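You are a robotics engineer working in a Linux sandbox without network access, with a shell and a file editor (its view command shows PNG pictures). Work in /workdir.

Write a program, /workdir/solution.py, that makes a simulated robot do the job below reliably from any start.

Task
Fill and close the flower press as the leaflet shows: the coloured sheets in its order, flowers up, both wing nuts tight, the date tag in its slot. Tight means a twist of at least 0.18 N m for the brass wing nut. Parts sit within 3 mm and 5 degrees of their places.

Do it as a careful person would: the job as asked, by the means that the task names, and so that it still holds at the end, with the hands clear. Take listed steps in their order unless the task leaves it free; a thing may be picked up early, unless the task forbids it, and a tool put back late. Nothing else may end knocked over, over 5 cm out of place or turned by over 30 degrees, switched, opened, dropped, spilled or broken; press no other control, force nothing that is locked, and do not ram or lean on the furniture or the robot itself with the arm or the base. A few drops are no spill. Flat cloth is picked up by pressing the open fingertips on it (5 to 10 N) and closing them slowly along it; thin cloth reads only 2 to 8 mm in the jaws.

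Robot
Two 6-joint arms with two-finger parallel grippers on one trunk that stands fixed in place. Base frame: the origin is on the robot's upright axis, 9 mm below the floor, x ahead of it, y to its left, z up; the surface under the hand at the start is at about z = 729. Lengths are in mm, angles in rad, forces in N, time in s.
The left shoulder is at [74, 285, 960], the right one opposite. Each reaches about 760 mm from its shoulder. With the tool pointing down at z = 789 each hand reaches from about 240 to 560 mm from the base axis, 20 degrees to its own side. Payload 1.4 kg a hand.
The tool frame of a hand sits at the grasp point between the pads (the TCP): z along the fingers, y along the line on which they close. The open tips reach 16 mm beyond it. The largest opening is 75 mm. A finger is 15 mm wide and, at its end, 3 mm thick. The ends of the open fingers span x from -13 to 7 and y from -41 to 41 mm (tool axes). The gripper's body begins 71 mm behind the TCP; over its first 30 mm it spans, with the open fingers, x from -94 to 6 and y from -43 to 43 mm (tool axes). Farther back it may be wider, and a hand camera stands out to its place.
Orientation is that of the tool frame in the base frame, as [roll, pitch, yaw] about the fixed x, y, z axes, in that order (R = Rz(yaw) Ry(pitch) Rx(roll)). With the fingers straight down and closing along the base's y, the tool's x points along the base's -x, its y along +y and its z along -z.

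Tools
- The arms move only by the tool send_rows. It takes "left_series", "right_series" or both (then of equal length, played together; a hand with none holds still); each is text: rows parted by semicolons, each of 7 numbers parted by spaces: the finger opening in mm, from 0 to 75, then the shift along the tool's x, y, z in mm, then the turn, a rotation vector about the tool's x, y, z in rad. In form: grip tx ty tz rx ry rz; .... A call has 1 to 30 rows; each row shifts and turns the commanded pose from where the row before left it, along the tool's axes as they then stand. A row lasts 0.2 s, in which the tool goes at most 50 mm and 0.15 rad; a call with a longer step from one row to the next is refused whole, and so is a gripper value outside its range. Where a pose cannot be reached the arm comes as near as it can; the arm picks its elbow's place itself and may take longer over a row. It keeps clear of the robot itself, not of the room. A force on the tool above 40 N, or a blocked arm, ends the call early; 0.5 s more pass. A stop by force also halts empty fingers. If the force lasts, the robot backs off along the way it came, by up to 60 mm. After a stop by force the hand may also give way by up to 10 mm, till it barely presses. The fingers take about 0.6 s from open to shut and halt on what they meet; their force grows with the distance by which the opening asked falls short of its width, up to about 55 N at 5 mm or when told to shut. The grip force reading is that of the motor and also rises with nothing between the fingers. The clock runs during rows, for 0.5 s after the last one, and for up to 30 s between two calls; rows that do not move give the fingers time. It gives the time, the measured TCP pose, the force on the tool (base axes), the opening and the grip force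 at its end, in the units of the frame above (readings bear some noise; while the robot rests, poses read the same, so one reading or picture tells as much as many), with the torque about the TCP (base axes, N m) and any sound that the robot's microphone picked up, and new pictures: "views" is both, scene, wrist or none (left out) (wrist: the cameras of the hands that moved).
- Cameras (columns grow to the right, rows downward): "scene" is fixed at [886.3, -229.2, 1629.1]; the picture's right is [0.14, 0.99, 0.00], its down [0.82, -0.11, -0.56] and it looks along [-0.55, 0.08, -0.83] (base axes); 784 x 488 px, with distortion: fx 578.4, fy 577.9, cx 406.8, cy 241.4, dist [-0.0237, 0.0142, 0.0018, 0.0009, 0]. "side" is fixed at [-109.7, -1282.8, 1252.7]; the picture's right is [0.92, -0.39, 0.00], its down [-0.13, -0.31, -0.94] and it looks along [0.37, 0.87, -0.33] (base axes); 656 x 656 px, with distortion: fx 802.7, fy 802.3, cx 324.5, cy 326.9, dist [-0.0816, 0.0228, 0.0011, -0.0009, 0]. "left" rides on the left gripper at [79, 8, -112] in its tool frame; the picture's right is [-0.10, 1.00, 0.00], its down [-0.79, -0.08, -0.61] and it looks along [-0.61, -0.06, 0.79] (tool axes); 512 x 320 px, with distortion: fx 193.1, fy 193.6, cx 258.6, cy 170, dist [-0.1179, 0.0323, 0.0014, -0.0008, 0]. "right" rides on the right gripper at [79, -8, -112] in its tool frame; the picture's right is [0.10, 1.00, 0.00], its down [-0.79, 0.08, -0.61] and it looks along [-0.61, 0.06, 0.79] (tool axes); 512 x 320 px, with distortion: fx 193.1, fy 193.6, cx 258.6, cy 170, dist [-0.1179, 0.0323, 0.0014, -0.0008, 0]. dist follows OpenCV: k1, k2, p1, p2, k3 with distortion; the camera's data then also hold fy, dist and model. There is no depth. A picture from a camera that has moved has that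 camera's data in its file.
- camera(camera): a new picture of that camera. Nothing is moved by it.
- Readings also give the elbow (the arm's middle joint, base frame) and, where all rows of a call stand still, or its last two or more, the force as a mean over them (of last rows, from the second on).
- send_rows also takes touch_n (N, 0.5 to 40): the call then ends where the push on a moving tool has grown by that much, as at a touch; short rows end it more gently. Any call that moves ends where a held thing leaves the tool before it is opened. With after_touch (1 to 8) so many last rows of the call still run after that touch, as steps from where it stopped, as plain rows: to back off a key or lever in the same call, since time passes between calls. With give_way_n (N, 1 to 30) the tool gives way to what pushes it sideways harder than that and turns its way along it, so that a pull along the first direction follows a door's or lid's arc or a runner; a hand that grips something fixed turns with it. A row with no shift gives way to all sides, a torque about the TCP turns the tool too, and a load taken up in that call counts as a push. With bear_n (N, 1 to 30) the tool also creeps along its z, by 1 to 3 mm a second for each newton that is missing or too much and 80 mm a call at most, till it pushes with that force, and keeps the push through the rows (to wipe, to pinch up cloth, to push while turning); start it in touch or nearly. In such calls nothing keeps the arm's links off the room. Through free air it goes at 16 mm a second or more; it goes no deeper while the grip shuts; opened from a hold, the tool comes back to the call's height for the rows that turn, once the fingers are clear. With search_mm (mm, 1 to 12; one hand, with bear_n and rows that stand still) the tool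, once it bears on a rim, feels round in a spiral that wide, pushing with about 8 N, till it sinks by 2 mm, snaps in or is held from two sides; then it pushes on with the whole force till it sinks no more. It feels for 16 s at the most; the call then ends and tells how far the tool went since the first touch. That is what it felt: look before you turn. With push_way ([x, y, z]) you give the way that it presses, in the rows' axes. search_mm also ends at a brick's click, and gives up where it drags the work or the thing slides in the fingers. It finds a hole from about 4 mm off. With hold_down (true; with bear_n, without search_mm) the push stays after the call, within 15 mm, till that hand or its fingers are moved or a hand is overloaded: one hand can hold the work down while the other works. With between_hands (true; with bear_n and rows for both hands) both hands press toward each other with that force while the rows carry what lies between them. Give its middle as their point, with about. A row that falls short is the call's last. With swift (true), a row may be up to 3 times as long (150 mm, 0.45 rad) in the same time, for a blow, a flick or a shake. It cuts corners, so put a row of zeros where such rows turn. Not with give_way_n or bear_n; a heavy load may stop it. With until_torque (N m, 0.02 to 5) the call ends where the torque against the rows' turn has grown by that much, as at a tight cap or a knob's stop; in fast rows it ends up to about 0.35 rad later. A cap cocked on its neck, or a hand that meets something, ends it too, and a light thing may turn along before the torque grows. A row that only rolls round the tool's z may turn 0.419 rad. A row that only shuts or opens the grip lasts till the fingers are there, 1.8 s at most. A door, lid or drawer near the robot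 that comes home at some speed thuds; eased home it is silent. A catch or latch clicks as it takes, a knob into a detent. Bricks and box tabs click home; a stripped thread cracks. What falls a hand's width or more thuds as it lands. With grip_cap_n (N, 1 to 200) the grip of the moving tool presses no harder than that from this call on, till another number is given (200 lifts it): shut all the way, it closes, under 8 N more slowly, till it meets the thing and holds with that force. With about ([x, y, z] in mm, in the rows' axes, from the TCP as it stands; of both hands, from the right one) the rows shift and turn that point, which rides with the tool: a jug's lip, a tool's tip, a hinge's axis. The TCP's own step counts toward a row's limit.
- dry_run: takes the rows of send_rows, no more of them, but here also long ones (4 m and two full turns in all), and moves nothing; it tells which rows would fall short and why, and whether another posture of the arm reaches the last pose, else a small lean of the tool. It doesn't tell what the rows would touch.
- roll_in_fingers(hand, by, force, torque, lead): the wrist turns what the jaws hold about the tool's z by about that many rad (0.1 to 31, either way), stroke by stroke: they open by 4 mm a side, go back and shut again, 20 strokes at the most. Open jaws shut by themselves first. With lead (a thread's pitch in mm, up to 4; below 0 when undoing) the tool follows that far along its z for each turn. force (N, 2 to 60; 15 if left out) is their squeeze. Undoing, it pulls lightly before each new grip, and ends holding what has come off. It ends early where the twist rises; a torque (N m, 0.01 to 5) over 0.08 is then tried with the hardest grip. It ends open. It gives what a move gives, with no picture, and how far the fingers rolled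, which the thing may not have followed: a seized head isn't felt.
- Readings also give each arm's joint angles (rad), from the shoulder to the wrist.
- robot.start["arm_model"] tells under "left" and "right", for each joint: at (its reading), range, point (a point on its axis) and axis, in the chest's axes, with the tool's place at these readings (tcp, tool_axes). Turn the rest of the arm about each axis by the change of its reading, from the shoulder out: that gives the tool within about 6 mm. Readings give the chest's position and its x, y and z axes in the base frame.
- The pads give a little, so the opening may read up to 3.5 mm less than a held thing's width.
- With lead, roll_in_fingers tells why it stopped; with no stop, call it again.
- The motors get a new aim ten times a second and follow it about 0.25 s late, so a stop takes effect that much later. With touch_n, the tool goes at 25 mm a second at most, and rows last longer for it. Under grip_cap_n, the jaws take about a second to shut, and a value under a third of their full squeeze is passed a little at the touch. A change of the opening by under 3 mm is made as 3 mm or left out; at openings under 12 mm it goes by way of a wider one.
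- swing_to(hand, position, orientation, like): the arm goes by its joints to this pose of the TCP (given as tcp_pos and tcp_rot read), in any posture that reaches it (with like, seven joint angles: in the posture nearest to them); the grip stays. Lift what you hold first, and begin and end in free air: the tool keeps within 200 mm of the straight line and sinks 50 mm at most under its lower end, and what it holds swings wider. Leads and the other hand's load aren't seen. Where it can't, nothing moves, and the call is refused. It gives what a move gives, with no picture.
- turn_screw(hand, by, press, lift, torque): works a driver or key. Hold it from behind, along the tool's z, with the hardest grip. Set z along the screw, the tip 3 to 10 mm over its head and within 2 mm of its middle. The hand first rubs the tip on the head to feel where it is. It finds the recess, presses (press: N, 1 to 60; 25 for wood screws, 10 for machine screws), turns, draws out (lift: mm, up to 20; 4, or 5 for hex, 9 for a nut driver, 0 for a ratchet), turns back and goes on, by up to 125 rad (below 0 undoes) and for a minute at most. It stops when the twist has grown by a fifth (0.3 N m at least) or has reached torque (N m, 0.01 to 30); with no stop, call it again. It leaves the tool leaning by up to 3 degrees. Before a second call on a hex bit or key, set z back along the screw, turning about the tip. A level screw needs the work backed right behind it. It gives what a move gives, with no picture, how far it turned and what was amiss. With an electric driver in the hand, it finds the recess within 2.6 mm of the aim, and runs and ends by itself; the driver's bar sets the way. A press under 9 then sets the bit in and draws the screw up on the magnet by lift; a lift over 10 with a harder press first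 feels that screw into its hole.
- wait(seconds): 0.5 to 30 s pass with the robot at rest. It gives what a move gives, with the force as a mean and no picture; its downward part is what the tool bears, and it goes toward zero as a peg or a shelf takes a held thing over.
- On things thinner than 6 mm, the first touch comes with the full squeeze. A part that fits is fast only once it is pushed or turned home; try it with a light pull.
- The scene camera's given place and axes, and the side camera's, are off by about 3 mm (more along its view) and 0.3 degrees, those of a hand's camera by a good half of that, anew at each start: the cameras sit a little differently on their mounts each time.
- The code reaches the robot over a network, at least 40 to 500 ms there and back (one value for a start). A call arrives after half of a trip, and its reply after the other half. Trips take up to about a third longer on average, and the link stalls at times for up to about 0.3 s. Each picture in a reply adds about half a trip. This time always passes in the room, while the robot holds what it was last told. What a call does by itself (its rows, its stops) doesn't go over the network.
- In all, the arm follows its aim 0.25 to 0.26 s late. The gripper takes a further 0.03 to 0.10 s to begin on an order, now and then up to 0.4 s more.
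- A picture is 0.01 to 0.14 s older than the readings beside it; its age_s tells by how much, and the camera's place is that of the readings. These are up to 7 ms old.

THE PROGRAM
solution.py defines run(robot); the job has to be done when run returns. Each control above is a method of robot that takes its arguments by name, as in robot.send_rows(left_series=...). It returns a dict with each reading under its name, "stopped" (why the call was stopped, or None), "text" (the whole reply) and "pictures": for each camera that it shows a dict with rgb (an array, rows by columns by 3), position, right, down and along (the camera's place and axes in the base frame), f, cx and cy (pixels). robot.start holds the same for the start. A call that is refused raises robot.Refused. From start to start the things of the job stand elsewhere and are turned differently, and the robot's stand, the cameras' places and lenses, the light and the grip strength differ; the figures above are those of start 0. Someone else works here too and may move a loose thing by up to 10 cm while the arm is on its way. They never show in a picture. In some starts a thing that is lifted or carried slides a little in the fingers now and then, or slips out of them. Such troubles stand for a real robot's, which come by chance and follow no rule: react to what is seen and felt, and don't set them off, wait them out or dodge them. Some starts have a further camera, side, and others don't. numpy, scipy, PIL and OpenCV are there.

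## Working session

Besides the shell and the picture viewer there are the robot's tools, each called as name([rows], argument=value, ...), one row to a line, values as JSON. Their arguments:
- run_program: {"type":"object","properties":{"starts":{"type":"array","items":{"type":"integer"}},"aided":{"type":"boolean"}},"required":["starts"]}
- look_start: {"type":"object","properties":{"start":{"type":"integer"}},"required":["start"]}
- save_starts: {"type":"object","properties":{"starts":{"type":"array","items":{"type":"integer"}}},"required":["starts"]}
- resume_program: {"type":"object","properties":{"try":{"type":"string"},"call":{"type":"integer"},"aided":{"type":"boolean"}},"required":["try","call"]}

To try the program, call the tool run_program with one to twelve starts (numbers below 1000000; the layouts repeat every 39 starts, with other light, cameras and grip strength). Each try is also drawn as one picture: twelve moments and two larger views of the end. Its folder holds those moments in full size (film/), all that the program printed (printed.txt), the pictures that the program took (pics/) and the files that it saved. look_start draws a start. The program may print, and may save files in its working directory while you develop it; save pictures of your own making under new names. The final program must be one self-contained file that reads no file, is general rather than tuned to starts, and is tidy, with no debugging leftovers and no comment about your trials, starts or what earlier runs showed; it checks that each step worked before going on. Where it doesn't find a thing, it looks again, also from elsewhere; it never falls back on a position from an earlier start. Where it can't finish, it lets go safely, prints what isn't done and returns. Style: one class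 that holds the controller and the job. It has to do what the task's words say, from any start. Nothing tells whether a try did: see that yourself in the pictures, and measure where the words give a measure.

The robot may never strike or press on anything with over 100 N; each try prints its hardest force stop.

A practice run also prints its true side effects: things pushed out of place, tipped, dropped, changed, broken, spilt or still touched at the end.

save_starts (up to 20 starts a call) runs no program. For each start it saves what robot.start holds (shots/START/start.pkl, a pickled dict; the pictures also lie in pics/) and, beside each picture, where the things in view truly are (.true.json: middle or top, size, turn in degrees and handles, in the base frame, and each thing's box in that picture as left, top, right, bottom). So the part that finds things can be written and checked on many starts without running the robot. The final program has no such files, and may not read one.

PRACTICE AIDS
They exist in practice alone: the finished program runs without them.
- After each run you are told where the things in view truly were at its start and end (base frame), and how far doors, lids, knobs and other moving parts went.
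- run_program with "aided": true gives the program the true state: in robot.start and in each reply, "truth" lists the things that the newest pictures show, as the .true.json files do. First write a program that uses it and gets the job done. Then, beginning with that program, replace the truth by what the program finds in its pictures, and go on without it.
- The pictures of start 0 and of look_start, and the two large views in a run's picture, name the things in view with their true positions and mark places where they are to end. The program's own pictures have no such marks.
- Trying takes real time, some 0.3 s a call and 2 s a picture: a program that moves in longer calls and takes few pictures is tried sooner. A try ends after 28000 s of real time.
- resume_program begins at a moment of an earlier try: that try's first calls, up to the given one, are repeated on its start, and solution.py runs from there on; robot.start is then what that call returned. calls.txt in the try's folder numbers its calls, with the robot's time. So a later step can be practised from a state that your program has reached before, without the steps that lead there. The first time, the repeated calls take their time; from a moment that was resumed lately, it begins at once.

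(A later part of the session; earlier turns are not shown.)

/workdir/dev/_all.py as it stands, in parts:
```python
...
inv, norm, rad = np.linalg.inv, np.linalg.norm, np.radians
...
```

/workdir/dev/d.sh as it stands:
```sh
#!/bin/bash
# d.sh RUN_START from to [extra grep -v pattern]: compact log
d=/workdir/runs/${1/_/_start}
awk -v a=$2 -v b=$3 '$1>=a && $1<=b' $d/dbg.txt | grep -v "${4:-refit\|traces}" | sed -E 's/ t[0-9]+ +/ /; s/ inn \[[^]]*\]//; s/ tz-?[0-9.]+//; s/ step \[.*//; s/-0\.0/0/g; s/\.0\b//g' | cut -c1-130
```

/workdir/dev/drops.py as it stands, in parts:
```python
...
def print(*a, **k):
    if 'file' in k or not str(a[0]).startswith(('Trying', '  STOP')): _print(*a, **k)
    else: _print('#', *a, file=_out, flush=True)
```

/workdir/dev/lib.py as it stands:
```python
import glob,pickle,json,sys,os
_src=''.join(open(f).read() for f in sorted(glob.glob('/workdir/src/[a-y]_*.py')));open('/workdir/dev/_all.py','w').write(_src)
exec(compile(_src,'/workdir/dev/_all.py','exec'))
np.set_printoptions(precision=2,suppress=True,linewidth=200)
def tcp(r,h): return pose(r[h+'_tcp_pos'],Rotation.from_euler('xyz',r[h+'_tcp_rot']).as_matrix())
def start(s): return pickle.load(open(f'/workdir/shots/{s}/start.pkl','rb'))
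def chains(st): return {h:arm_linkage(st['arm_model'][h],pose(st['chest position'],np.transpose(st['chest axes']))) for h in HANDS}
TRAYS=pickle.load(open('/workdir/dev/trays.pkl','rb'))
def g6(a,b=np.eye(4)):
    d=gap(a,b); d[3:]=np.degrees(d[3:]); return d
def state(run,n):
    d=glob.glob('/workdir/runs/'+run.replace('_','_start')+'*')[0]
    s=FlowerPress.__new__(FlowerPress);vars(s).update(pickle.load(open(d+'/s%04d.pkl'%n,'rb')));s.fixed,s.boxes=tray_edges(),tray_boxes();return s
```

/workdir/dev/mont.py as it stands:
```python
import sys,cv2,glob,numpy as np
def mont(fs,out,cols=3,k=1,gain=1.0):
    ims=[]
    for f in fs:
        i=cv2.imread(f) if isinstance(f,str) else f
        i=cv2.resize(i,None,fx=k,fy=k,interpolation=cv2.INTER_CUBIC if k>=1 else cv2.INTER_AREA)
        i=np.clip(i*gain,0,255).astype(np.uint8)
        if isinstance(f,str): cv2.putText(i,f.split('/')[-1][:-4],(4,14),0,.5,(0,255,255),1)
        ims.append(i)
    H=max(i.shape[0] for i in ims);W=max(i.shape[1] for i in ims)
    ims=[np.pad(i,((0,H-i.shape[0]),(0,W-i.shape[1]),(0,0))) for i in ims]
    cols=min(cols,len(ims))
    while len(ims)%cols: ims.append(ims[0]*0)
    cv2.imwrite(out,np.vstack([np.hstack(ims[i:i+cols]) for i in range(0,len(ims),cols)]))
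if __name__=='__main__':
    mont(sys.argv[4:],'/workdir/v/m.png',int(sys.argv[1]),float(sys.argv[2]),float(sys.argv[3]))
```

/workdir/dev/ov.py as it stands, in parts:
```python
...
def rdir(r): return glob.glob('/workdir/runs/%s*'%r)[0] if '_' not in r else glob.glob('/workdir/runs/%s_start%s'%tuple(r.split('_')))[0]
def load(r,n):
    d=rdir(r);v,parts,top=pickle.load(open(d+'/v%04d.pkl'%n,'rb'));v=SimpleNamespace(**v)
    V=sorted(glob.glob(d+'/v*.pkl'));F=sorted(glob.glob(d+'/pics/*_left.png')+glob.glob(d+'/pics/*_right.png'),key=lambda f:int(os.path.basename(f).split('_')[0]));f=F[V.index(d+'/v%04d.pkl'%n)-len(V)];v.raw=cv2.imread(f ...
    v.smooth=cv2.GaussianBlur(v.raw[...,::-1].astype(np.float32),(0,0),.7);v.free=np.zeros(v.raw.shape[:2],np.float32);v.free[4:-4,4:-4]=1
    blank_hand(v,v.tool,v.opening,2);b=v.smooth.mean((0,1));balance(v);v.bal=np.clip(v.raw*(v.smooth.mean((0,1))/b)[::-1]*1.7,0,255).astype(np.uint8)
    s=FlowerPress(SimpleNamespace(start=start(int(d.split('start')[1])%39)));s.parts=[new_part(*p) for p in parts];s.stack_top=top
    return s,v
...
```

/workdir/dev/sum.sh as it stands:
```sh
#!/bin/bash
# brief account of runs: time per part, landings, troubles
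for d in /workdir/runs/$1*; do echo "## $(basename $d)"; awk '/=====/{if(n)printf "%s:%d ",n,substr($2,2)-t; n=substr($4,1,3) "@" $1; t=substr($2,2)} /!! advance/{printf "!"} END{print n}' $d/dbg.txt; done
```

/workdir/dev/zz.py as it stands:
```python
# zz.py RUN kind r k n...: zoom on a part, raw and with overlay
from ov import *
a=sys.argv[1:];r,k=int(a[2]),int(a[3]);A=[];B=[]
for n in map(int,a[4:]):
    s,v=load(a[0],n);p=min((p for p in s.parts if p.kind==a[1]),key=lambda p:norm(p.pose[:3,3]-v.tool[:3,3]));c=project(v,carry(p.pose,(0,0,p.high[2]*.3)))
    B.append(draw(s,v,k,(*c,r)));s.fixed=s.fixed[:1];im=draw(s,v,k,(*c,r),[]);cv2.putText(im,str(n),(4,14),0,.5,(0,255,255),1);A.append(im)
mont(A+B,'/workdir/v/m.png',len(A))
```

run_program(starts=[119,121,147,125,1014,1021,1025,1032])

```text
start 119: the program ran to its end; ended at 1827 s after 793 calls; force stops 0; side effects: none; picture: runs/032_start119/film.png
truly, at the start (base frame, mm): corrugated spacer middle [387.0, 190.0, 743.0], turned -89.0 degrees; daisy blotter sheet middle [574.0, -297.0, 742.0], turned -89.0 degrees; corrugated spacer middle [477.0, 192.0, 743.0], turned -89.0 degrees; violet blotter sheet middle [394.0, -300.0, 742.0], turned -89.0 degrees; corrugated spacer middle [567.0, 193.0, 743.0], turned -89.0 degrees; poppy blotter sheet middle [664.0, -296.0, 742.0], turned -89.0 degrees; corrugated spacer middle [657.0, 194.0, 743.0], turned -89.0 degrees; fern blotter sheet middle [484.0, -298.0, 742.0], turned -89.0 degrees; corrugated spacer middle [598.0, -52.0, 743.0], turned -89.0 degrees; flower press top middle [680.0, -51.0, 747.0], turned -89.0 degrees; brass washer middle [400.0, 1.0, 742.0], turned -89.0 degrees; brass washer middle [401.0, -109.0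, 742.0], turned -89.0 degrees; date tag middle [400.0, -54.0, 756.0], turned -89.0 degrees; brass wing nut middle [437.0, -39.0, 739.0], turned 5.0 degrees; brass wing nut middle [338.0, 19.0, 739.0], turned -11.0 degrees; flower press base middle [513.0, -53.0, 768.0], turned -89.0 degrees
truly, at the end (base frame, mm): corrugated spacer middle [513.0, -53.0, 747.0], turned -90.0 degrees; daisy blotter sheet middle [513.0, -53.0, 750.0], turned -90.0 degrees; corrugated spacer middle [513.0, -53.0, 753.0], turned -89.0 degrees; violet blotter sheet middle [513.0, -53.0, 756.0], turned -90.0 degrees; corrugated spacer middle [513.0, -54.0, 759.0], turned -89.0 degrees; poppy blotter sheet middle [513.0, -54.0, 762.0], turned -89.0 degrees; corrugated spacer middle [513.0, -54.0, 771.0], turned -90.0 degrees; fern blotter sheet middle [513.0, -54.0, 768.0], turned -90.0 degrees; corrugated spacer middle [513.0, -53.0, 765.0], turned -90.0 degrees; flower press top middle [513.0, -53.0, 779.0], turned -89.0 degrees; brass washer middle [512.0, 25.0, 786.0], turned 59.0 degrees; brass washer middle [514.0, -131.0, 786.0], turned -59.0 degrees; date tag middle [513.0, -53.0, 801.0], turned -89.0 degrees; brass wing nut middle [514.0, -131.0, 795.0], turned -36.0 degrees; brass wing nut middle [513.0, 25.0, 795.0], turned -119.0 degrees; badge press lever middle [428.0, 491.0, 1069.0], turned to -0.0 degrees (shut 0.0, open 70.0)
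truly, parts that move: badge press lever turns from 0 (shut) to 70 (open) degrees: -0 at the start, -0 to -0 on the way, -0 at the end; badge press ram slides from 0 (shut) to 52 (open) mm: -0 at the start, -0 to -0 on the way, -0 at the end
calls 793 real 2604 s, of it robot 2527 s

start 121: the program ran to its end; ended at 727 s after 256 calls; force stops 0; side effects: none; picture: runs/032_start121/film.png
truly, at the start (base frame, mm): corrugated spacer middle [405.0, 261.0, 734.0], turned -90.0 degrees; daisy blotter sheet middle [586.0, -229.0, 733.0], turned -90.0 degrees; corrugated spacer middle [495.0, 261.0, 734.0], turned -90.0 degrees; violet blotter sheet middle [406.0, -229.0, 733.0], turned -90.0 degrees; corrugated spacer middle [585.0, 261.0, 734.0], turned -90.0 degrees; poppy blotter sheet middle [676.0, -229.0, 733.0], turned -90.0 degrees; corrugated spacer middle [675.0, 261.0, 734.0], turned -90.0 degrees; fern blotter sheet middle [496.0, -229.0, 733.0], turned -90.0 degrees; corrugated spacer middle [614.0, 16.0, 734.0], turned -90.0 degrees; flower press top middle [696.0, 16.0, 738.0], turned -90.0 degrees; brass washer middle [416.0, 71.0, 732.0], turned -90.0 degrees; brass washer middle [416.0, -39.0, 732.0], turned -90.0 degrees; date tag middle [416.0, 16.0, 747.0], turned -90.0 degrees; brass wing nut middle [469.0, 137.0, 729.0], turned 145.0 degrees; brass wing nut middle [339.0, -123.0, 722.0], turned 0.0 degrees; badge press lever middle [450.0, 561.0, 1060.0], turned to -0.0 degrees (shut 0.0, open 70.0)
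truly, at the end (base frame, mm): corrugated spacer middle [529.0, 16.0, 738.0], turned -90.0 degrees; daisy blotter sheet middle [527.0, 16.0, 740.0], turned -90.0 degrees; corrugated spacer middle [528.0, 15.0, 743.0], turned -90.0 degrees; violet blotter sheet middle [527.0, 15.0, 746.0], turned -90.0 degrees; corrugated spacer middle [527.0, 17.0, 749.0], turned -90.0 degrees; poppy blotter sheet middle [529.0, 16.0, 752.0], turned -90.0 degrees; corrugated spacer middle [675.0, 261.0, 734.0], turned -90.0 degrees; fern blotter sheet middle [496.0, -229.0, 733.0], turned -90.0 degrees; corrugated spacer middle [591.0, 18.0, 734.0], turned -91.0 degrees; flower press top middle [696.0, 16.0, 738.0], turned -90.0 degrees; brass washer middle [416.0, 71.0, 732.0], turned -90.0 degrees; brass washer middle [416.0, -39.0, 732.0], turned -90.0 degrees; date tag middle [416.0, 16.0, 747.0], turned -90.0 degrees; brass wing nut middle [469.0, 137.0, 729.0], turned 145.0 degrees; brass wing nut middle [339.0, -123.0, 722.0], turned 0.0 degrees; badge press lever middle [450.0, 561.0, 1060.0], turned to -0.0 degrees (shut 0.0, open 70.0)
truly, parts that move: badge press lever turns from 0 (shut) to 70 (open) degrees: -0 at the start, -0 to -0 on the way, -0 at the end
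Stopped: no hand can take the spacer as it lies. Not done: spacer, green sheet, spacer, top, washer, washer, nut, nut, tag.
calls 256 real 766 s, of it robot 623 s

start 147: the program ran to its end; ended at 1074 s after 416 calls; force stops 0; side effects: none; picture: runs/032_start147/film.png
truly, at the start (base frame, mm): corrugated spacer middle [243.0, 159.0, 742.0], turned -94.0 degrees; daisy blotter sheet middle [388.0, -342.0, 741.0], turned -94.0 degrees; corrugated spacer middle [333.0, 153.0, 742.0], turned -94.0 degrees; violet blotter sheet middle [208.0, -329.0, 741.0], turned -94.0 degrees; corrugated spacer middle [423.0, 146.0, 742.0], turned -94.0 degrees; poppy blotter sheet middle [477.0, -349.0, 741.0], turned -94.0 degrees; corrugated spacer middle [512.0, 140.0, 742.0], turned -94.0 degrees; fern blotter sheet middle [298.0, -336.0, 741.0], turned -94.0 degrees; corrugated spacer middle [433.0, -100.0, 742.0], turned -94.0 degrees; flower press top middle [515.0, -106.0, 746.0], turned -94.0 degrees; brass washer middle [240.0, -31.0, 741.0], turned -94.0 degrees; brass washer middle [232.0, -141.0, 741.0], turned -94.0 degrees; date tag middle [236.0, -86.0, 755.0], turned -94.0 degrees; brass wing nut middle [180.0, -210.0, 738.0], turned -33.0 degrees; brass wing nut middle [266.0, -92.0, 738.0], turned 171.0 degrees; flower press base middle [348.0, -94.0, 767.0], turned -94.0 degrees
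truly, at the end (base frame, mm): corrugated spacer middle [373.0, 33.0, 755.0], turned -105.0 degrees; daisy blotter sheet middle [373.0, 33.0, 758.0], turned -105.0 degrees; corrugated spacer middle [373.0, 33.0, 761.0], turned -105.0 degrees; violet blotter sheet middle [373.0, 33.0, 764.0], turned -104.0 degrees; corrugated spacer middle [372.0, 32.0, 767.0], turned -105.0 degrees; poppy blotter sheet middle [373.0, 32.0, 770.0], turned -104.0 degrees; fern blotter sheet middle [373.0, 32.0, 775.0], turned -104.0 degrees; corrugated spacer middle [373.0, 32.0, 772.0], turned -104.0 degrees; flower press top middle [372.0, 32.0, 786.0], turned -104.0 degrees; brass washer middle [392.0, 108.0, 795.0], turned 117.0 degrees; brass washer middle [232.0, -141.0, 741.0], turned -94.0 degrees; date tag middle [236.0, -86.0, 755.0], turned -94.0 degrees; brass wing nut middle [180.0, -210.0, 738.0], turned -33.0 degrees; brass wing nut middle [266.0, -92.0, 738.0], turned 171.0 degrees; badge press lever middle [309.0, 455.0, 1068.0], turned to -0.0 degrees (shut 0.0, open 70.0)
truly, parts that move: badge press lever turns from 0 (shut) to 70 (open) degrees: -0 at the start, -0 to -0 on the way, -0 at the end
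Stopped: the washer isn't where it was. Not done: washer, washer, nut, nut, tag.
calls 416 real 1038 s, of it robot 978 s

start 125: the program ran to its end; ended at 1928 s after 851 calls; force stops 0; side effects: none; picture: runs/032_start125/film.png
truly, at the start (base frame, mm): corrugated spacer middle [282.0, 185.0, 741.0], turned -86.0 degrees; daisy blotter sheet middle [495.0, -291.0, 740.0], turned -86.0 degrees; corrugated spacer middle [372.0, 191.0, 741.0], turned -86.0 degrees; violet blotter sheet middle [315.0, -304.0, 740.0], turned -86.0 degrees; corrugated spacer middle [462.0, 198.0, 741.0], turned -86.0 degrees; poppy blotter sheet middle [585.0, -285.0, 740.0], turned -86.0 degrees; corrugated spacer middle [551.0, 204.0, 741.0], turned -86.0 degrees; fern blotter sheet middle [405.0, -297.0, 740.0], turned -86.0 degrees; corrugated spacer middle [506.0, -45.0, 741.0], turned -86.0 degrees; flower press top middle [588.0, -39.0, 745.0], turned -86.0 degrees; brass washer middle [305.0, -4.0, 740.0], turned -86.0 degrees; brass washer middle [312.0, -113.0, 740.0], turned -86.0 degrees; date tag middle [309.0, -58.0, 754.0], turned -86.0 degrees; brass wing nut middle [455.0, 84.0, 737.0], turned 2.0 degrees; brass wing nut middle [233.0, -135.0, 725.0], turned 52.0 degrees; flower press base middle [421.0, -51.0, 766.0], turned -86.0 degrees
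truly, at the end (base frame, mm): corrugated spacer middle [421.0, -51.0, 745.0], turned -86.0 degrees; daisy blotter sheet middle [422.0, -50.0, 748.0], turned -86.0 degrees; corrugated spacer middle [421.0, -51.0, 751.0], turned -86.0 degrees; violet blotter sheet middle [422.0, -51.0, 754.0], turned -86.0 degrees; corrugated spacer middle [422.0, -51.0, 757.0], turned -86.0 degrees; poppy blotter sheet middle [422.0, -51.0, 760.0], turned -86.0 degrees; corrugated spacer middle [422.0, -51.0, 769.0], turned -86.0 degrees; fern blotter sheet middle [422.0, -51.0, 766.0], turned -86.0 degrees; corrugated spacer middle [421.0, -51.0, 763.0], turned 93.0 degrees; flower press top middle [422.0, -50.0, 777.0], turned -86.0 degrees; brass washer middle [417.0, 27.0, 784.0], turned -78.0 degrees; brass washer middle [427.0, -128.0, 784.0], turned -82.0 degrees; date tag middle [422.0, -50.0, 799.0], turned -87.0 degrees; brass wing nut middle [417.0, 27.0, 793.0], turned -136.0 degrees; brass wing nut middle [426.0, -129.0, 793.0], turned 173.0 degrees; badge press lever middle [307.0, 488.0, 1068.0], turned to -0.0 degrees (shut 0.0, open 70.0)
truly, parts that move: badge press lever turns from 0 (shut) to 70 (open) degrees: -0 at the start, -0 to -0 on the way, -0 at the end; badge press ram slides from 0 (shut) to 52 (open) mm: -0 at the start, -0 to -0 on the way, -0 at the end
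calls 851 real 2952 s, of it robot 2847 s

start 1014: the program ran to its end; ended at 1683 s after 752 calls; force stops 0; side effects: none; picture: runs/032_start1014/film.png
truly, at the start (base frame, mm): corrugated spacer middle [305.0, 81.0, 736.0], turned -94.0 degrees; daisy blotter sheet middle [447.0, -422.0, 735.0], turned -94.0 degrees; corrugated spacer middle [395.0, 74.0, 736.0], turned -94.0 degrees; violet blotter sheet middle [268.0, -408.0, 735.0], turned -94.0 degrees; corrugated spacer middle [485.0, 67.0, 736.0], turned -94.0 degrees; poppy blotter sheet middle [537.0, -428.0, 735.0], turned -94.0 degrees; corrugated spacer middle [574.0, 60.0, 736.0], turned -94.0 degrees; fern blotter sheet middle [357.0, -415.0, 735.0], turned -94.0 degrees; corrugated spacer middle [494.0, -179.0, 736.0], turned -94.0 degrees; flower press top middle [575.0, -186.0, 740.0], turned -94.0 degrees; brass washer middle [300.0, -109.0, 735.0], turned -94.0 degrees; brass washer middle [292.0, -219.0, 735.0], turned -94.0 degrees; date tag middle [296.0, -164.0, 749.0], turned -94.0 degrees; brass wing nut middle [338.0, -287.0, 732.0], turned -44.0 degrees; brass wing nut middle [350.0, -165.0, 732.0], turned -20.0 degrees; badge press ram middle [388.0, 375.0, 848.0], slid to -0.0 (shut 0.0, open 52.0)
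truly, at the end (base frame, mm): corrugated spacer middle [408.0, -172.0, 740.0], turned -95.0 degrees; daisy blotter sheet middle [408.0, -173.0, 743.0], turned -94.0 degrees; corrugated spacer middle [409.0, -172.0, 746.0], turned -94.0 degrees; violet blotter sheet middle [408.0, -172.0, 749.0], turned -94.0 degrees; corrugated spacer middle [408.0, -172.0, 752.0], turned -94.0 degrees; poppy blotter sheet middle [408.0, -173.0, 755.0], turned -94.0 degrees; corrugated spacer middle [408.0, -172.0, 763.0], turned -94.0 degrees; fern blotter sheet middle [408.0, -172.0, 761.0], turned -94.0 degrees; corrugated spacer middle [408.0, -172.0, 758.0], turned -94.0 degrees; flower press top middle [408.0, -172.0, 771.0], turned -94.0 degrees; brass washer middle [414.0, -95.0, 779.0], turned -90.0 degrees; brass washer middle [402.0, -250.0, 779.0], turned -94.0 degrees; date tag middle [408.0, -172.0, 793.0], turned -94.0 degrees; brass wing nut middle [354.0, -418.0, 729.0], turned -64.0 degrees; brass wing nut middle [415.0, -95.0, 795.0], turned -34.0 degrees; badge press lever middle [373.0, 376.0, 1063.0], turned to -0.0 degrees (shut 0.0, open 70.0)
truly, parts that move: badge press ram slides from 0 (shut) to 52 (open) mm: -0 at the start, -0 to -0 on the way, -0 at the end; badge press lever turns from 0 (shut) to 70 (open) degrees: -0 at the start, -0 to -0 on the way, -0 at the end
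FAILED nut 706 budget
calls 752 real 1729 s, of it robot 1624 s

start 1021: the program ran to its end; ended at 3442 s after 1132 calls; force stops 0; side effects: none; picture: runs/032_start1021/film.png
truly, at the start (base frame, mm): corrugated spacer middle [288.0, 141.0, 747.0], turned -85.0 degrees; daisy blotter sheet middle [506.0, -333.0, 746.0], turned -85.0 degrees; corrugated spacer middle [377.0, 148.0, 747.0], turned -85.0 degrees; violet blotter sheet middle [327.0, -348.0, 746.0], turned -85.0 degrees; corrugated spacer middle [467.0, 155.0, 747.0], turned -85.0 degrees; poppy blotter sheet middle [596.0, -326.0, 746.0], turned -85.0 degrees; corrugated spacer middle [557.0, 162.0, 747.0], turned -85.0 degrees; fern blotter sheet middle [416.0, -340.0, 746.0], turned -85.0 degrees; corrugated spacer middle [514.0, -87.0, 747.0], turned -85.0 degrees; flower press top middle [596.0, -80.0, 751.0], turned -85.0 degrees; brass washer middle [313.0, -48.0, 746.0], turned -85.0 degrees; brass washer middle [321.0, -157.0, 746.0], turned -85.0 degrees; date tag middle [317.0, -103.0, 760.0], turned -85.0 degrees; brass wing nut middle [261.0, -181.0, 743.0], turned -175.0 degrees; brass wing nut middle [364.0, -40.0, 743.0], turned -7.0 degrees; flower press base middle [430.0, -94.0, 772.0], turned -85.0 degrees
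truly, at the end (base frame, mm): corrugated spacer middle [430.0, -94.0, 751.0], turned -85.0 degrees; daisy blotter sheet middle [430.0, -94.0, 754.0], turned -85.0 degrees; corrugated spacer middle [393.0, -77.0, 759.0], turned -87.0 degrees; violet blotter sheet middle [431.0, -93.0, 756.0], turned -85.0 degrees; corrugated spacer middle [430.0, -92.0, 762.0], turned -85.0 degrees; poppy blotter sheet middle [430.0, -92.0, 765.0], turned -85.0 degrees; fern blotter sheet middle [430.0, -93.0, 767.0], turned -85.0 degrees; corrugated spacer middle [486.0, -92.0, 749.0], turned -86.0 degrees; flower press top middle [430.0, -94.0, 778.0], turned -85.0 degrees; brass washer middle [371.0, -344.0, 737.0], turned -164.0 degrees; brass washer middle [436.0, -171.0, 785.0], turned 32.0 degrees; date tag middle [418.0, -94.0, 787.0], turned -82.0 degrees; brass wing nut middle [436.0, -171.0, 805.0], turned -146.0 degrees; brass wing nut middle [368.0, -344.0, 746.0], turned -84.0 degrees; badge press lever middle [309.0, 443.0, 1074.0], turned to -0.0 degrees (shut 0.0, open 70.0)
truly, parts that move: badge press lever turns from 0 (shut) to 70 (open) degrees: -0 at the start, -0 to -0 on the way, -0 at the end; badge press ram slides from 0 (shut) to 52 (open) mm: -0 at the start, -0 to -0 on the way, -0 at the end
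FAILED spacer 232 the spacer is nowhere to be seen
FAILED spacer 477 no hand can take the spacer as it lies
FAILED washer 751 no hand can take the washer as it lies
FAILED nut 886 the nut is nowhere to be seen
FAILED tag 1124 budget
calls 1132 real 3936 s, of it robot 2920 s

start 1025: the program ran to its end; ended at 1918 s after 902 calls; force stops 1, the hardest at 44 N; side effects: none; picture: runs/032_start1025/film.png
truly, at the start (base frame, mm): corrugated spacer middle [227.0, 188.0, 744.0], turned -89.0 degrees; daisy blotter sheet middle [417.0, -299.0, 743.0], turned -89.0 degrees; corrugated spacer middle [317.0, 189.0, 744.0], turned -89.0 degrees; violet blotter sheet middle [237.0, -302.0, 743.0], turned -89.0 degrees; corrugated spacer middle [407.0, 191.0, 744.0], turned -89.0 degrees; poppy blotter sheet middle [507.0, -297.0, 743.0], turned -89.0 degrees; corrugated spacer middle [497.0, 193.0, 744.0], turned -89.0 degrees; fern blotter sheet middle [327.0, -300.0, 743.0], turned -89.0 degrees; corrugated spacer middle [440.0, -53.0, 744.0], turned -89.0 degrees; flower press top middle [522.0, -51.0, 748.0], turned -89.0 degrees; brass washer middle [241.0, -2.0, 743.0], turned -89.0 degrees; brass washer middle [243.0, -112.0, 743.0], turned -89.0 degrees; date tag middle [242.0, -57.0, 757.0], turned -89.0 degrees; brass wing nut middle [296.0, -175.0, 740.0], turned -90.0 degrees; brass wing nut middle [282.0, 62.0, 740.0], turned 20.0 degrees; flower press base middle [355.0, -55.0, 769.0], turned -89.0 degrees
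truly, at the end (base frame, mm): corrugated spacer middle [356.0, -54.0, 748.0], turned -89.0 degrees; daisy blotter sheet middle [355.0, -55.0, 751.0], turned -89.0 degrees; corrugated spacer middle [356.0, -55.0, 754.0], turned -89.0 degrees; violet blotter sheet middle [356.0, -54.0, 757.0], turned -89.0 degrees; corrugated spacer middle [356.0, -54.0, 760.0], turned 91.0 degrees; poppy blotter sheet middle [356.0, -53.0, 762.0], turned -89.0 degrees; corrugated spacer middle [356.0, -54.0, 771.0], turned -89.0 degrees; fern blotter sheet middle [356.0, -54.0, 768.0], turned -89.0 degrees; corrugated spacer middle [356.0, -55.0, 765.0], turned -89.0 degrees; flower press top middle [357.0, -53.0, 779.0], turned -89.0 degrees; brass washer middle [355.0, 24.0, 787.0], turned -97.0 degrees; brass washer middle [358.0, -132.0, 787.0], turned -84.0 degrees; date tag middle [378.0, -299.0, 734.0], turned 151.0 degrees; brass wing nut middle [357.0, -132.0, 802.0], turned -58.0 degrees; brass wing nut middle [354.0, 24.0, 802.0], turned 91.0 degrees; badge press lever middle [266.0, 488.0, 1070.0], turned to -0.0 degrees (shut 0.0, open 70.0)
truly, parts that move: badge press lever turns from 0 (shut) to 70 (open) degrees: -0 at the start, -0 to -0 on the way, -0 at the end
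FAILED tag 893 budget
calls 902 real 2362 s, of it robot 2253 s

start 1032: the program ran to its end; ended at 3990 s after 1209 calls; force stops 0; side effects: none; picture: runs/032_start1032/film.png
truly, at the start (base frame, mm): corrugated spacer middle [311.0, 187.0, 738.0], turned -83.0 degrees; daisy blotter sheet middle [548.0, -277.0, 737.0], turned -83.0 degrees; corrugated spacer middle [400.0, 198.0, 738.0], turned -83.0 degrees; violet blotter sheet middle [370.0, -299.0, 737.0], turned -83.0 degrees; corrugated spacer middle [489.0, 209.0, 738.0], turned -83.0 degrees; poppy blotter sheet middle [638.0, -267.0, 737.0], turned -83.0 degrees; corrugated spacer middle [579.0, 220.0, 738.0], turned -83.0 degrees; fern blotter sheet middle [459.0, -288.0, 737.0], turned -83.0 degrees; corrugated spacer middle [547.0, -31.0, 738.0], turned -83.0 degrees; flower press top middle [628.0, -21.0, 742.0], turned -83.0 degrees; brass washer middle [344.0, 0.0, 737.0], turned -83.0 degrees; brass washer middle [357.0, -109.0, 737.0], turned -83.0 degrees; date tag middle [350.0, -55.0, 751.0], turned -83.0 degrees; brass wing nut middle [383.0, 10.0, 734.0], turned 45.0 degrees; brass wing nut middle [287.0, -14.0, 734.0], turned -170.0 degrees; flower press base middle [462.0, -41.0, 763.0], turned -83.0 degrees
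truly, at the end (base frame, mm): corrugated spacer middle [463.0, -40.0, 742.0], turned -83.0 degrees; daisy blotter sheet middle [463.0, -42.0, 745.0], turned -83.0 degrees; corrugated spacer middle [463.0, -41.0, 748.0], turned 97.0 degrees; violet blotter sheet middle [463.0, -41.0, 751.0], turned -83.0 degrees; corrugated spacer middle [463.0, -40.0, 754.0], turned 97.0 degrees; poppy blotter sheet middle [462.0, -42.0, 757.0], turned -82.0 degrees; corrugated spacer middle [462.0, -41.0, 766.0], turned -82.0 degrees; fern blotter sheet middle [462.0, -40.0, 763.0], turned -82.0 degrees; corrugated spacer middle [462.0, -40.0, 760.0], turned -82.0 degrees; flower press top middle [410.0, -66.0, 742.0], turned -83.0 degrees; brass washer middle [378.0, -124.0, 728.0], turned -64.0 degrees; brass washer middle [410.0, -296.0, 728.0], turned -172.0 degrees; date tag middle [302.0, -74.0, 728.0], turned -115.0 degrees; brass wing nut middle [287.0, -14.0, 734.0], turned -170.0 degrees; badge press lever middle [319.0, 491.0, 1065.0], turned to -0.0 degrees (shut 0.0, open 70.0); badge press ram middle [334.0, 492.0, 850.0], slid to -0.0 (shut 0.0, open 52.0)
truly, parts that move: badge press lever turns from 0 (shut) to 70 (open) degrees: -0 at the start, -0 to -0 on the way, -0 at the end; badge press ram slides from 0 (shut) to 52 (open) mm: -0 at the start, -0 to -0 on the way, -0 at the end
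FAILED top 705 budget
FAILED washer 857 budget
FAILED washer 1008 budget
FAILED nut 1147 the nut isn't where it was
FAILED nut 1160 the nut isn't where it was
FAILED tag 1208 no hand can take the tag as it lies
calls 1209 real 4346 s, of it robot 2911 s
```

```bash
cd /workdir; dev/sum.sh 032_start1[1-4][0-9]; n=$(grep '===== washer' runs/032_start147/dbg.txt | head -1 | cut -d' ' -f1); dev/d.sh 032_147 $n $((n+40)) 'traces\|refitW'
```

```text
## 032_start119
spa@26:50 pin@49:44 spa@74:42 yel@94:50 spa@119:46 blu@141:25 blu@149:55 spa@175:20 spa@183:48 gre@207:47 spa@233:38 spa@247:51 top@273:31 top@286:35 top@299:62 was@328:45 was@349:50 nut@376:51 tig@403:442 nut@581:36 nut@596:62 tig@628:314 tig@749:25 tag@761:49 tag@786
## 032_start121
spa@28:54 pin@53:54 spa@79:48 yel@103:44 spa@123:57 blu@152:37 blu@167:74 spa@206:31 !spa@219:12 !spa@223:23 !spa@227:27 !spa@231:26 !spa@235:27 !spa@239:27 !spa@243:26 !spa@247:24 !spa@251
## 032_start125
spa@30:44 pin@53:47 spa@76:52 yel@102:44 spa@123:45 blu@145:43 spa@166:56 gre@195:37 spa@216:45 top@238:28 top@249:51 was@276:38 was@296:43 nut@320:46 tig@344:352 nut@494:38 nut@512:58 nut@533:57 nut@554:55 nut@574:66 !nut@597:58 nut@622:74 tig@659:318 tig@779:70 tag@822:38 tag@844
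## 032_start147
spa@25:49 pin@47:46 spa@68:50 yel@92:24 yel@100:47 spa@123:51 blu@147:45 spa@168:33 gre@187:36 spa@206:50 top@230:51 !was@255:46 !was@276:80 !was@304:43 !was@315:62 !was@332:34 !was@341:43 !was@356:106 !was@388:39 !was@399
255 look r [1.4 -1.9 66.2 90.1 0.1 0] n170 0.63 o73.8 F [0.9 0.9 -2.3]
255 refit top [0.1 -1.1 42.3 -0.2 0.5 -0.1] n116 0.93
255 refit top [0 -0.1 41.2 0 0 -0.2] n114 0.89
255 seated True [0 -0.1 41.2 0 0 -0.2]
255 ===== washer
255 approach left washer [-113 55.2 22 -90 0 0] 36 
258 look l [-112.9 55.1 49.2 -90.2 -0.1 -0.4] n155 0.92 o35.8 F [-0.1 0.7 1.9]
258 refit washer [-113.7 54.6 9 0 0 0] n46 0.92
260 look l [-114.3 53.4 34.8 -90 0.2 -0.3] n137 0.91 o35.8 F [-0.8 0.3 1]
260 refit washer [-113.8 54.2 9 0 0 0] n31 0.63
262 look l [-113.7 53.8 34 -89.8 0 0] n135 0.91 o35.8 F [0.1 -0.2 2.8]
262 refit washer [-114 54.5 9 0 0 0] n36 0.72
262 shift [0 0 -12]
264 grip 0 21.1 16.1
265 look l [-113.1 53.2 20.2 -89.8 0.2 0.1] n114 0.91 o21.1 F [-1.9 4.1 3.1]
265 shift [0 0 20]
267 look l [-113.5 54 34.8 -89.9 -0.3 0.4] n127 0.90 o21.1 F [0.5 -1.4 -2]
267 refit washer [-113.6 55.7 23.6 0.5 0.4 0.1] n17 0.68
267 insert [0.1 78.2 87.3 -120 0 0]
269 look l [-2 74.8 100.5 -120.4 0.2 0] n282 0.93 o21.1 F [-0.4 0 1.8]
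269 refit washer [-1.2 76.2 89.3 0 0 -30.4] n4 0.16
269 !! insert the washer doesn't lie in the fingers as it should
269 !! advance the washer doesn't lie in the fingers as it should
271 look l [-113.7 55.1 47.2 -90.6 -0.1 0.1] n146 0.92 o21.1 F [-0.5 0.5 1.9]
273 look l [-113.6 56.5 33.9 -90.6 0.1 0] n123 0.88 o21.1 F [0.5 -0.6 1.4]
273 shift [0 0 -11.4]
274 pre-open [-114 57.2 25.8 -90.7 -0.2 0.1] F [-0.2 1 6] T [0.   0.03 0.01]
275 grip 31.1 31.1 0.1
275 shift [0 0 20]
276 ===== washer
276 find washer
280 look r [-103.5 66.1 58.3 30.1 0 0.2] n192 0.95 o73.8 F [-0.4 0.4 1.2]
282 look r [-108.6 49.7 57.8 -60.1 -0.2 0] n145 0.96 o73.8 F [0.2 0.6 1.7]
282 recognise True washer [-114.5 61 8.9 -56.8 3.4 51.1] tilt 55
285 look r [-80.7 123.9 61.6 120 0 0.2] n206 0.98 o73.8 F [-0.6 -0.3 0.7]
285 refit washer [-114.8 62 8.2 0.2 0.1 13.5] n63 0.43
285 refit washer [-114.7 61.8 7.9 0.3 0.2 12.4] n65 0.44
285 refit washer [-115.1 62.4 8.9 0.4 0.2 10.3] n61 0.41
285 refit washer [-114.4 60.9 8.7 2.9 -68.7 -123.4] n132 0.98
285 refit washer [-114.4 60.9 8.7 2 -68.1 -122.2] n132 0.97
285 refit washer [-114.4 60.9 8.7 1.2 -67.9 -121.3] n131 0.97
285 refit washer [-114.4 60.9 8.8 -50 46.5 121.7] n131 0.97
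285 refit washer [-114.4 60.9 8.7 -49.5 47.4 123.2] n132 0.98
285 refit washer [-114.4 60.9 8.7 -49.9 46.6 122.3] n132 0.98
285 refit washer [-115.4 63.1 10.5 88.9 91.2 -24.2] n132 0.98
285 refit washer [-115.4 63.1 10.5 90.3 89.5 -23] n132 0.97
285 refit washer [-115.4 63.1 10.5 89.4 90.6 -23.7] n132 0.98
285 refit washer [-114.4 60.9 8.7 -45.4 -30.5 -17.9] n132 0.97
285 refit washer [-114.4 60.9 8.7 -46 -29.6 -15.9] n131 0.97
285 refit washer [-114.4 60.9 8.7 -46.4 -29.1 -14.4] n132 0.98
285 refit washer [-115.4 63.1 10.5 102.3 -103.6 70.3] n132 0.97
285 refit washer [-115.4 63.1 10.5 103.3 -101.9 69.6] n132 0.98
285 refit washer [-115.4 63.1 10.5 102.7 -102.7 70] n132 0.98
285 refit washer [-114.7 61.7 7.9 0.2 0.1 -7.4] n65 0.44
285 refit washer [-114.6 61.3 7.4 0.4 0.3 -7.8] n73 0.49
285 refit washer [-115 62.5 8.9 0.4 0.3 -6.8] n61 0.41
285 refit washer [-114.4 60.9 8.7 -38.1 -41.1 -42.1] n132 0.98
285 refit washer [-114.4 60.9 8.7 -38.7 -40.1 -40.4] n132 0.98
285 refit washer [-114.4 60.9 8.7 -38.3 -40.5 -41.1] n132 0.97
285 refit washer [-114.4 60.9 8.7 11.7 -71.2 -135.4] n132 0.97
285 refit washer [-114.4 60.9 8.7 10.7 -70.8 -134.1] n132 0.97
285 refit washer [-114.4 60.9 8.7 11.3 -71.1 -134.7] n132 0.97
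285 refit washer [-114.4 60.9 8.7 11.2 -71.1 -135] n132 0.98
285 refit washer [-114.4 60.9 8.7 11.2 -71.1 -134.9] n132 0.97
285 refit washer [-114.4 60.9 8.7 11.2 -71.1 -134.9] n132 0.97
285 refit washer [-114.4 60.9 8.7 -52.2 39.4 111.3] n132 0.98
285 refit washer [-114.4 60.9 8.7 -53.2 37.1 107.8] n131 0.97
285 refit washer [-114.4 60.9 8.7 -53 37.8 108.9] n132 0.98
285 refit washer [-115.4 63.1 10.4 88.8 -122.3 76.3] n131 0.96
285 refit washer [-115.4 63.1 10.4 90.9 -119.8 75.5] n132 0.98
285 refit washer [-115.4 63.1 10.4 91.7 -118.7 75.1] n132 0.97
285 recognise True washer [-114.4 60.9 8.7 -56.2 21.4 82.5] tilt 55
285 approach left washer [-115 62.2 21.1 -80.4 0 0] 36 
289 look l [-115.7 61.1 49.1 -80.6 -0.1 -0.2] n135 0.92 o36.1 F [-1 0.1 2.2]
289 refit washer [-114.6 60.9 8.7 -56.3 21.4 82.6] n50 1.00
291 look l [-116.5 62.8 32.5 -80.3 -0.3 0] n113 0.89 o36.1 F [-1.9 3 2]
291 refit washer [-114.7 60.6 8.7 -56.3 21.3 82.8] n50 1.00
293 look l [-115.7 62.5 33.5 -80.1 0.1 -0.1] n117 0.91 o36.1 F [-2.3 0.6 1.2]
293 refit washer [-114.7 60.6 8.7 -56.3 21.3 82.8] n50 1.00
293 shift [0 0 -12.4]
295 grip 0 20.4 16.6
```

```bash
cd /workdir; dev/d.sh 032_147 296 356 'traces\|refit\|shift'; cd dev; python3 zz.py 032_147 washer 30 4 267 269 300 
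```

```text
296 look l [-115.3 62.9 20.5 -80.2 0.1 0.1] n97 0.87 o20.4 F [-0.9 2.2 1.7]
298 look l [-114.7 62.9 34.6 -80.3 0.1 0.2] n111 0.91 o20.4 F [-0.5 -0.7 -3.2]
298 insert [5.4 85.5 82.6 45.6 -53.7 11.8]
301 look l [6.2 84 96 44.9 -53.4 11.3] n354 0.95 o20.4 F [-1.8 -0.1 1.3]
303 look l [4.8 84.3 86.9 45.3 -53.5 11.9] n355 0.96 o20.4 F [-2.7 0.6 1.4]
303 sink washer 8.5 [0.2 0.2 3.8 0.2 0.2 3.8]
304 !! sink the left arm didn't finish a move (stopped in row 12 (left hand): the held thing left the tool; the commanded pose is 
304 !! insert the left arm didn't finish a move (stopped in row 12 (left hand): the held thing left the tool; the commanded pose i
304 !! advance the left arm didn't finish a move (stopped in row 12 (left hand): the held thing left the tool; the commanded pose 
304 ===== washer
304 find washer
308 look r [-2.9 79.6 114.4 119.9 -1.1 0] n224 0.75 o73.8 F [-2.1 -2.5 0.5]
310 look r [9 80.4 114.6 0.1 -0.1 0] n264 0.69 o73.8 F [-1.5 -1.7 0.8]
310 recognise True washer [1.6 54.3 63.8 81 47 -86.4] tilt 82
312 look r [69.5 73.7 114.7 -59.8 -0.1 -0.5] n257 0.76 o73.8 F [-0.2 -0.1 1.9]
312 recognise False washer [1.6 54.3 63.8 81 47 -86.4] tilt 82
312 approach left washer [0.2 51.2 75.9 -113 -12 0] 36 
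315 look l [-2.2 50.7 106.7 -112.8 -12.2 -0.9] n223 0.69 o36 F [-1 1.3 1]
315 !! approach the washer isn't where it was
315 !! advance the washer isn't where it was
315 ===== washer
315 find washer
319 look r [3.6 63.3 103.2 59.7 -0.4 0.2] n212 0.67 o73.8 F [-3.2 -2.1 -0.2]
321 look r [6.7 43.2 101.7 -59.7 -0.3 -0.2] n208 0.71 o73.8 F [-0.5 0.5 1.1]
321 recognise False washer [1.6 54.3 63.8 81 47 -86.4] tilt 82
324 look r [34.9 117.9 103.7 120.2 0.3 0.3] n195 0.71 o73.8 F [-0.5 0.5 1]
324 recognise False washer [1.6 54.3 63.8 81 47 -86.4] tilt 82
326 look r [3 47.7 102.1 -30.2 -0.3 0.7] n266 0.73 o73.8 F [-0.1 0.5 1.7]
328 look r [-9.3 60.7 101.1 120 -0.3 0.4] n217 0.72 o73.8 F [-3.3 -3 0.9]
328 recognise True washer [3.9 53.9 64 79.4 81.1 -120.4] tilt 86
330 look r [-17.9 32.5 133 59.7 24.5 -0.2] n221 0.74 o73.8 F [-3.2 -2.7 -1.1]
330 recognise True washer [6.3 60.5 63.9 0.2 88.8 -59.5] tilt 84
330 approach right washer [12.3 57.8 76.6 142.3 34 -6.7] 36 
332 look r [14.6 55.8 107.2 142.7 33.7 -6.2] n173 0.62 o35.8 F [-0.9 0.1 1.7]
332 !! approach the washer isn't where it was
332 !! advance the washer isn't where it was
332 ===== washer
332 find washer
334 look r [16.1 59.9 100.7 -0.2 -0.6 0.2] n266 0.69 o74.8 F [-4 -3.1 0.7]
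336 look r [2.6 68.1 104.1 120 0 0.4] n212 0.74 o74.8 F [-1.9 -2.2 0.9]
336 recognise True washer [2.2 54.3 63.8 63.1 79.7 -97.9] tilt 86
339 look r [78.3 53.2 104.3 -59.8 -0.3 0.1] n237 0.68 o74.8 F [-4.9 -2.3 0.6]
339 recognise False washer [2.2 54.3 63.8 63.1 79.7 -97.9] tilt 86
339 approach right washer [-0.2 49.4 79.5 79 34 5.4] 36 
341 look r [0.8 51.2 105.5 78.6 33.9 5.4] n168 0.59 o35.8 F [-0.1 0.1 1.5]
341 !! approach the washer isn't where it was
341 !! advance the washer isn't where it was
341 ===== washer
341 find washer
343 look r [7 45.2 104.2 -59.7 0 -0.4] n214 0.73 o74.8 F [0.2 0.3 2.2]
346 look r [-2.4 61.4 103.5 120.3 -0.2 0.4] n213 0.73 o74.8 F [0.3 -0.2 1.4]
346 recognise True washer [2.3 52.7 63.8 -1.9 85.1 50.2] tilt 82
348 look r [-21.6 41.2 131.2 29.7 24.1 -0.2] n236 0.68 o74.8 F [-3.4 -2.2 -1.2]
348 recognise False washer [2.3 52.7 63.8 -1.9 85.1 50.2] tilt 82
348 approach right washer [9.8 49.2 77 36.6 -12 -29] 30 
350 look r [10 49.1 106.8 37.3 -11.1 -28.2] n222 0.70 o30.1 F [-0.8 -0.4 2.1]
352 look r [10.4 45.6 89.8 38.5 -11.8 -28.9] n218 0.73 o30.1 F [-1.1 0.3 1.4]
354 grip 0 9.1 17
354 pre-open [5.4 42.5 77.9 37.1 -14.4 -29.4] F [-6 -3.1 2.7] T [-0.13 08 02]
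355 grip 30 29.9 0.1
356 !! advance the fingers didn't close on the washer as they should
356 ===== washer
356 find washerTraceback (most recent call last):
  File "/workdir/dev/zz.py", line 5, in <module>
    s,v=load(a[0],n);p=min((p for p in s.parts if p.kind==a[1]),key=lambda p:norm(p.pose[:3,3]-v.tool[:3,3]));c=project(v,carry(p.pose,(0,0,p.high[2]*.3)))
        ~~~~^^^^^^^^
  File "/workdir/dev/ov.py", line 5, in load
    d=rdir(r);v,parts,top=pickle.load(open(d+'/v%04d.pkl'%n,'rb'));v=SimpleNamespace(**v)
                                      ~~~~^^^^^^^^^^^^^^^^^^^^^^^
FileNotFoundError: [Errno 2] No such file or directory: '/workdir/runs/032_start147/v0300.pkl'
```

View /workdir/v/m.png

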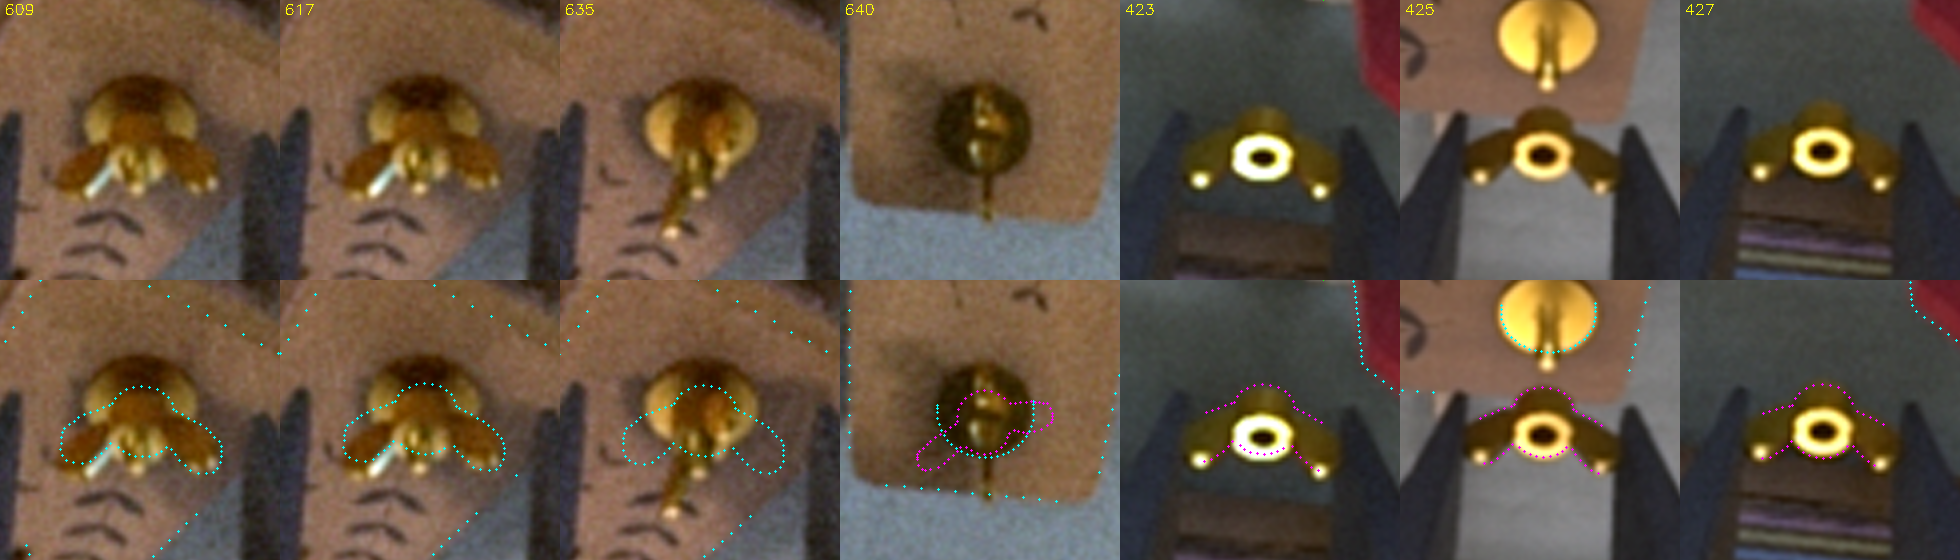

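```bash
cd /workdir/dev; python3 zz.py 032_147 washer 30 3 267 269 303; cp ../v/m.png ../v/m3.png; python3 ov.py 032_147 308 310; python3 -c "
import cv2,numpy as np
a=cv2.imread('/workdir/v/m3.png');b=cv2.imread('/workdir/v/m.png');b=np.pad(b,((0,a.shape[0]-b.shape[0]),(0,0),(0,0)))
cv2.imwrite('/workdir/v/m.png',np.hstack([a,b]))"; cat > calls.py <<'E'
from ov import *
L=pickle.load(open(rdir(sys.argv[1])+'/log.pkl','rb'));S=sorted(glob.glob(rdir(sys.argv[1])+'/s[0-9]*.pkl'));T=inv(pickle.load(open(S[0],'rb'))['tray'])
for i in range(int(sys.argv[2]),int(sys.argv[3])+1):
    n,k,r=L[i]
    if n=='send_rows':
        h='left' if 'left_series' in k else 'right';print(i,h[0],len(k[h+'_series'].split(';')),(T@tcp(r,h))[:3,3].round(),'o',r[h+'_opening'],r[h+'_grasp_force'],r[h+'_contact_force'],(r['stopped'] or '')[:70])
E
python3 calls.py 032_147 302 307
```

```text
302 l 9 [ 3. 87. 96.] o 20.4 16.5 [-2.7, 0.6, 1.4] 
304 l 12 [ 2. 89. 84.] o 13.2 15.9 [-1.8, 0.5, 1.6] stopped in row 12 (left hand): the held thing left the tool; the comma
305 l 19 [-135.  314.  508.] o 0.0 26.0 [-0.7, -1.0, -2.2] 
306 r 30 [ -9.  79. 127.] o 73.8 0.0 [0.3, 0.0, -1.9] 
307 r 7 [ -5.  75. 117.] o 73.8 0.2 [-2.1, -2.5, 0.5] 
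```

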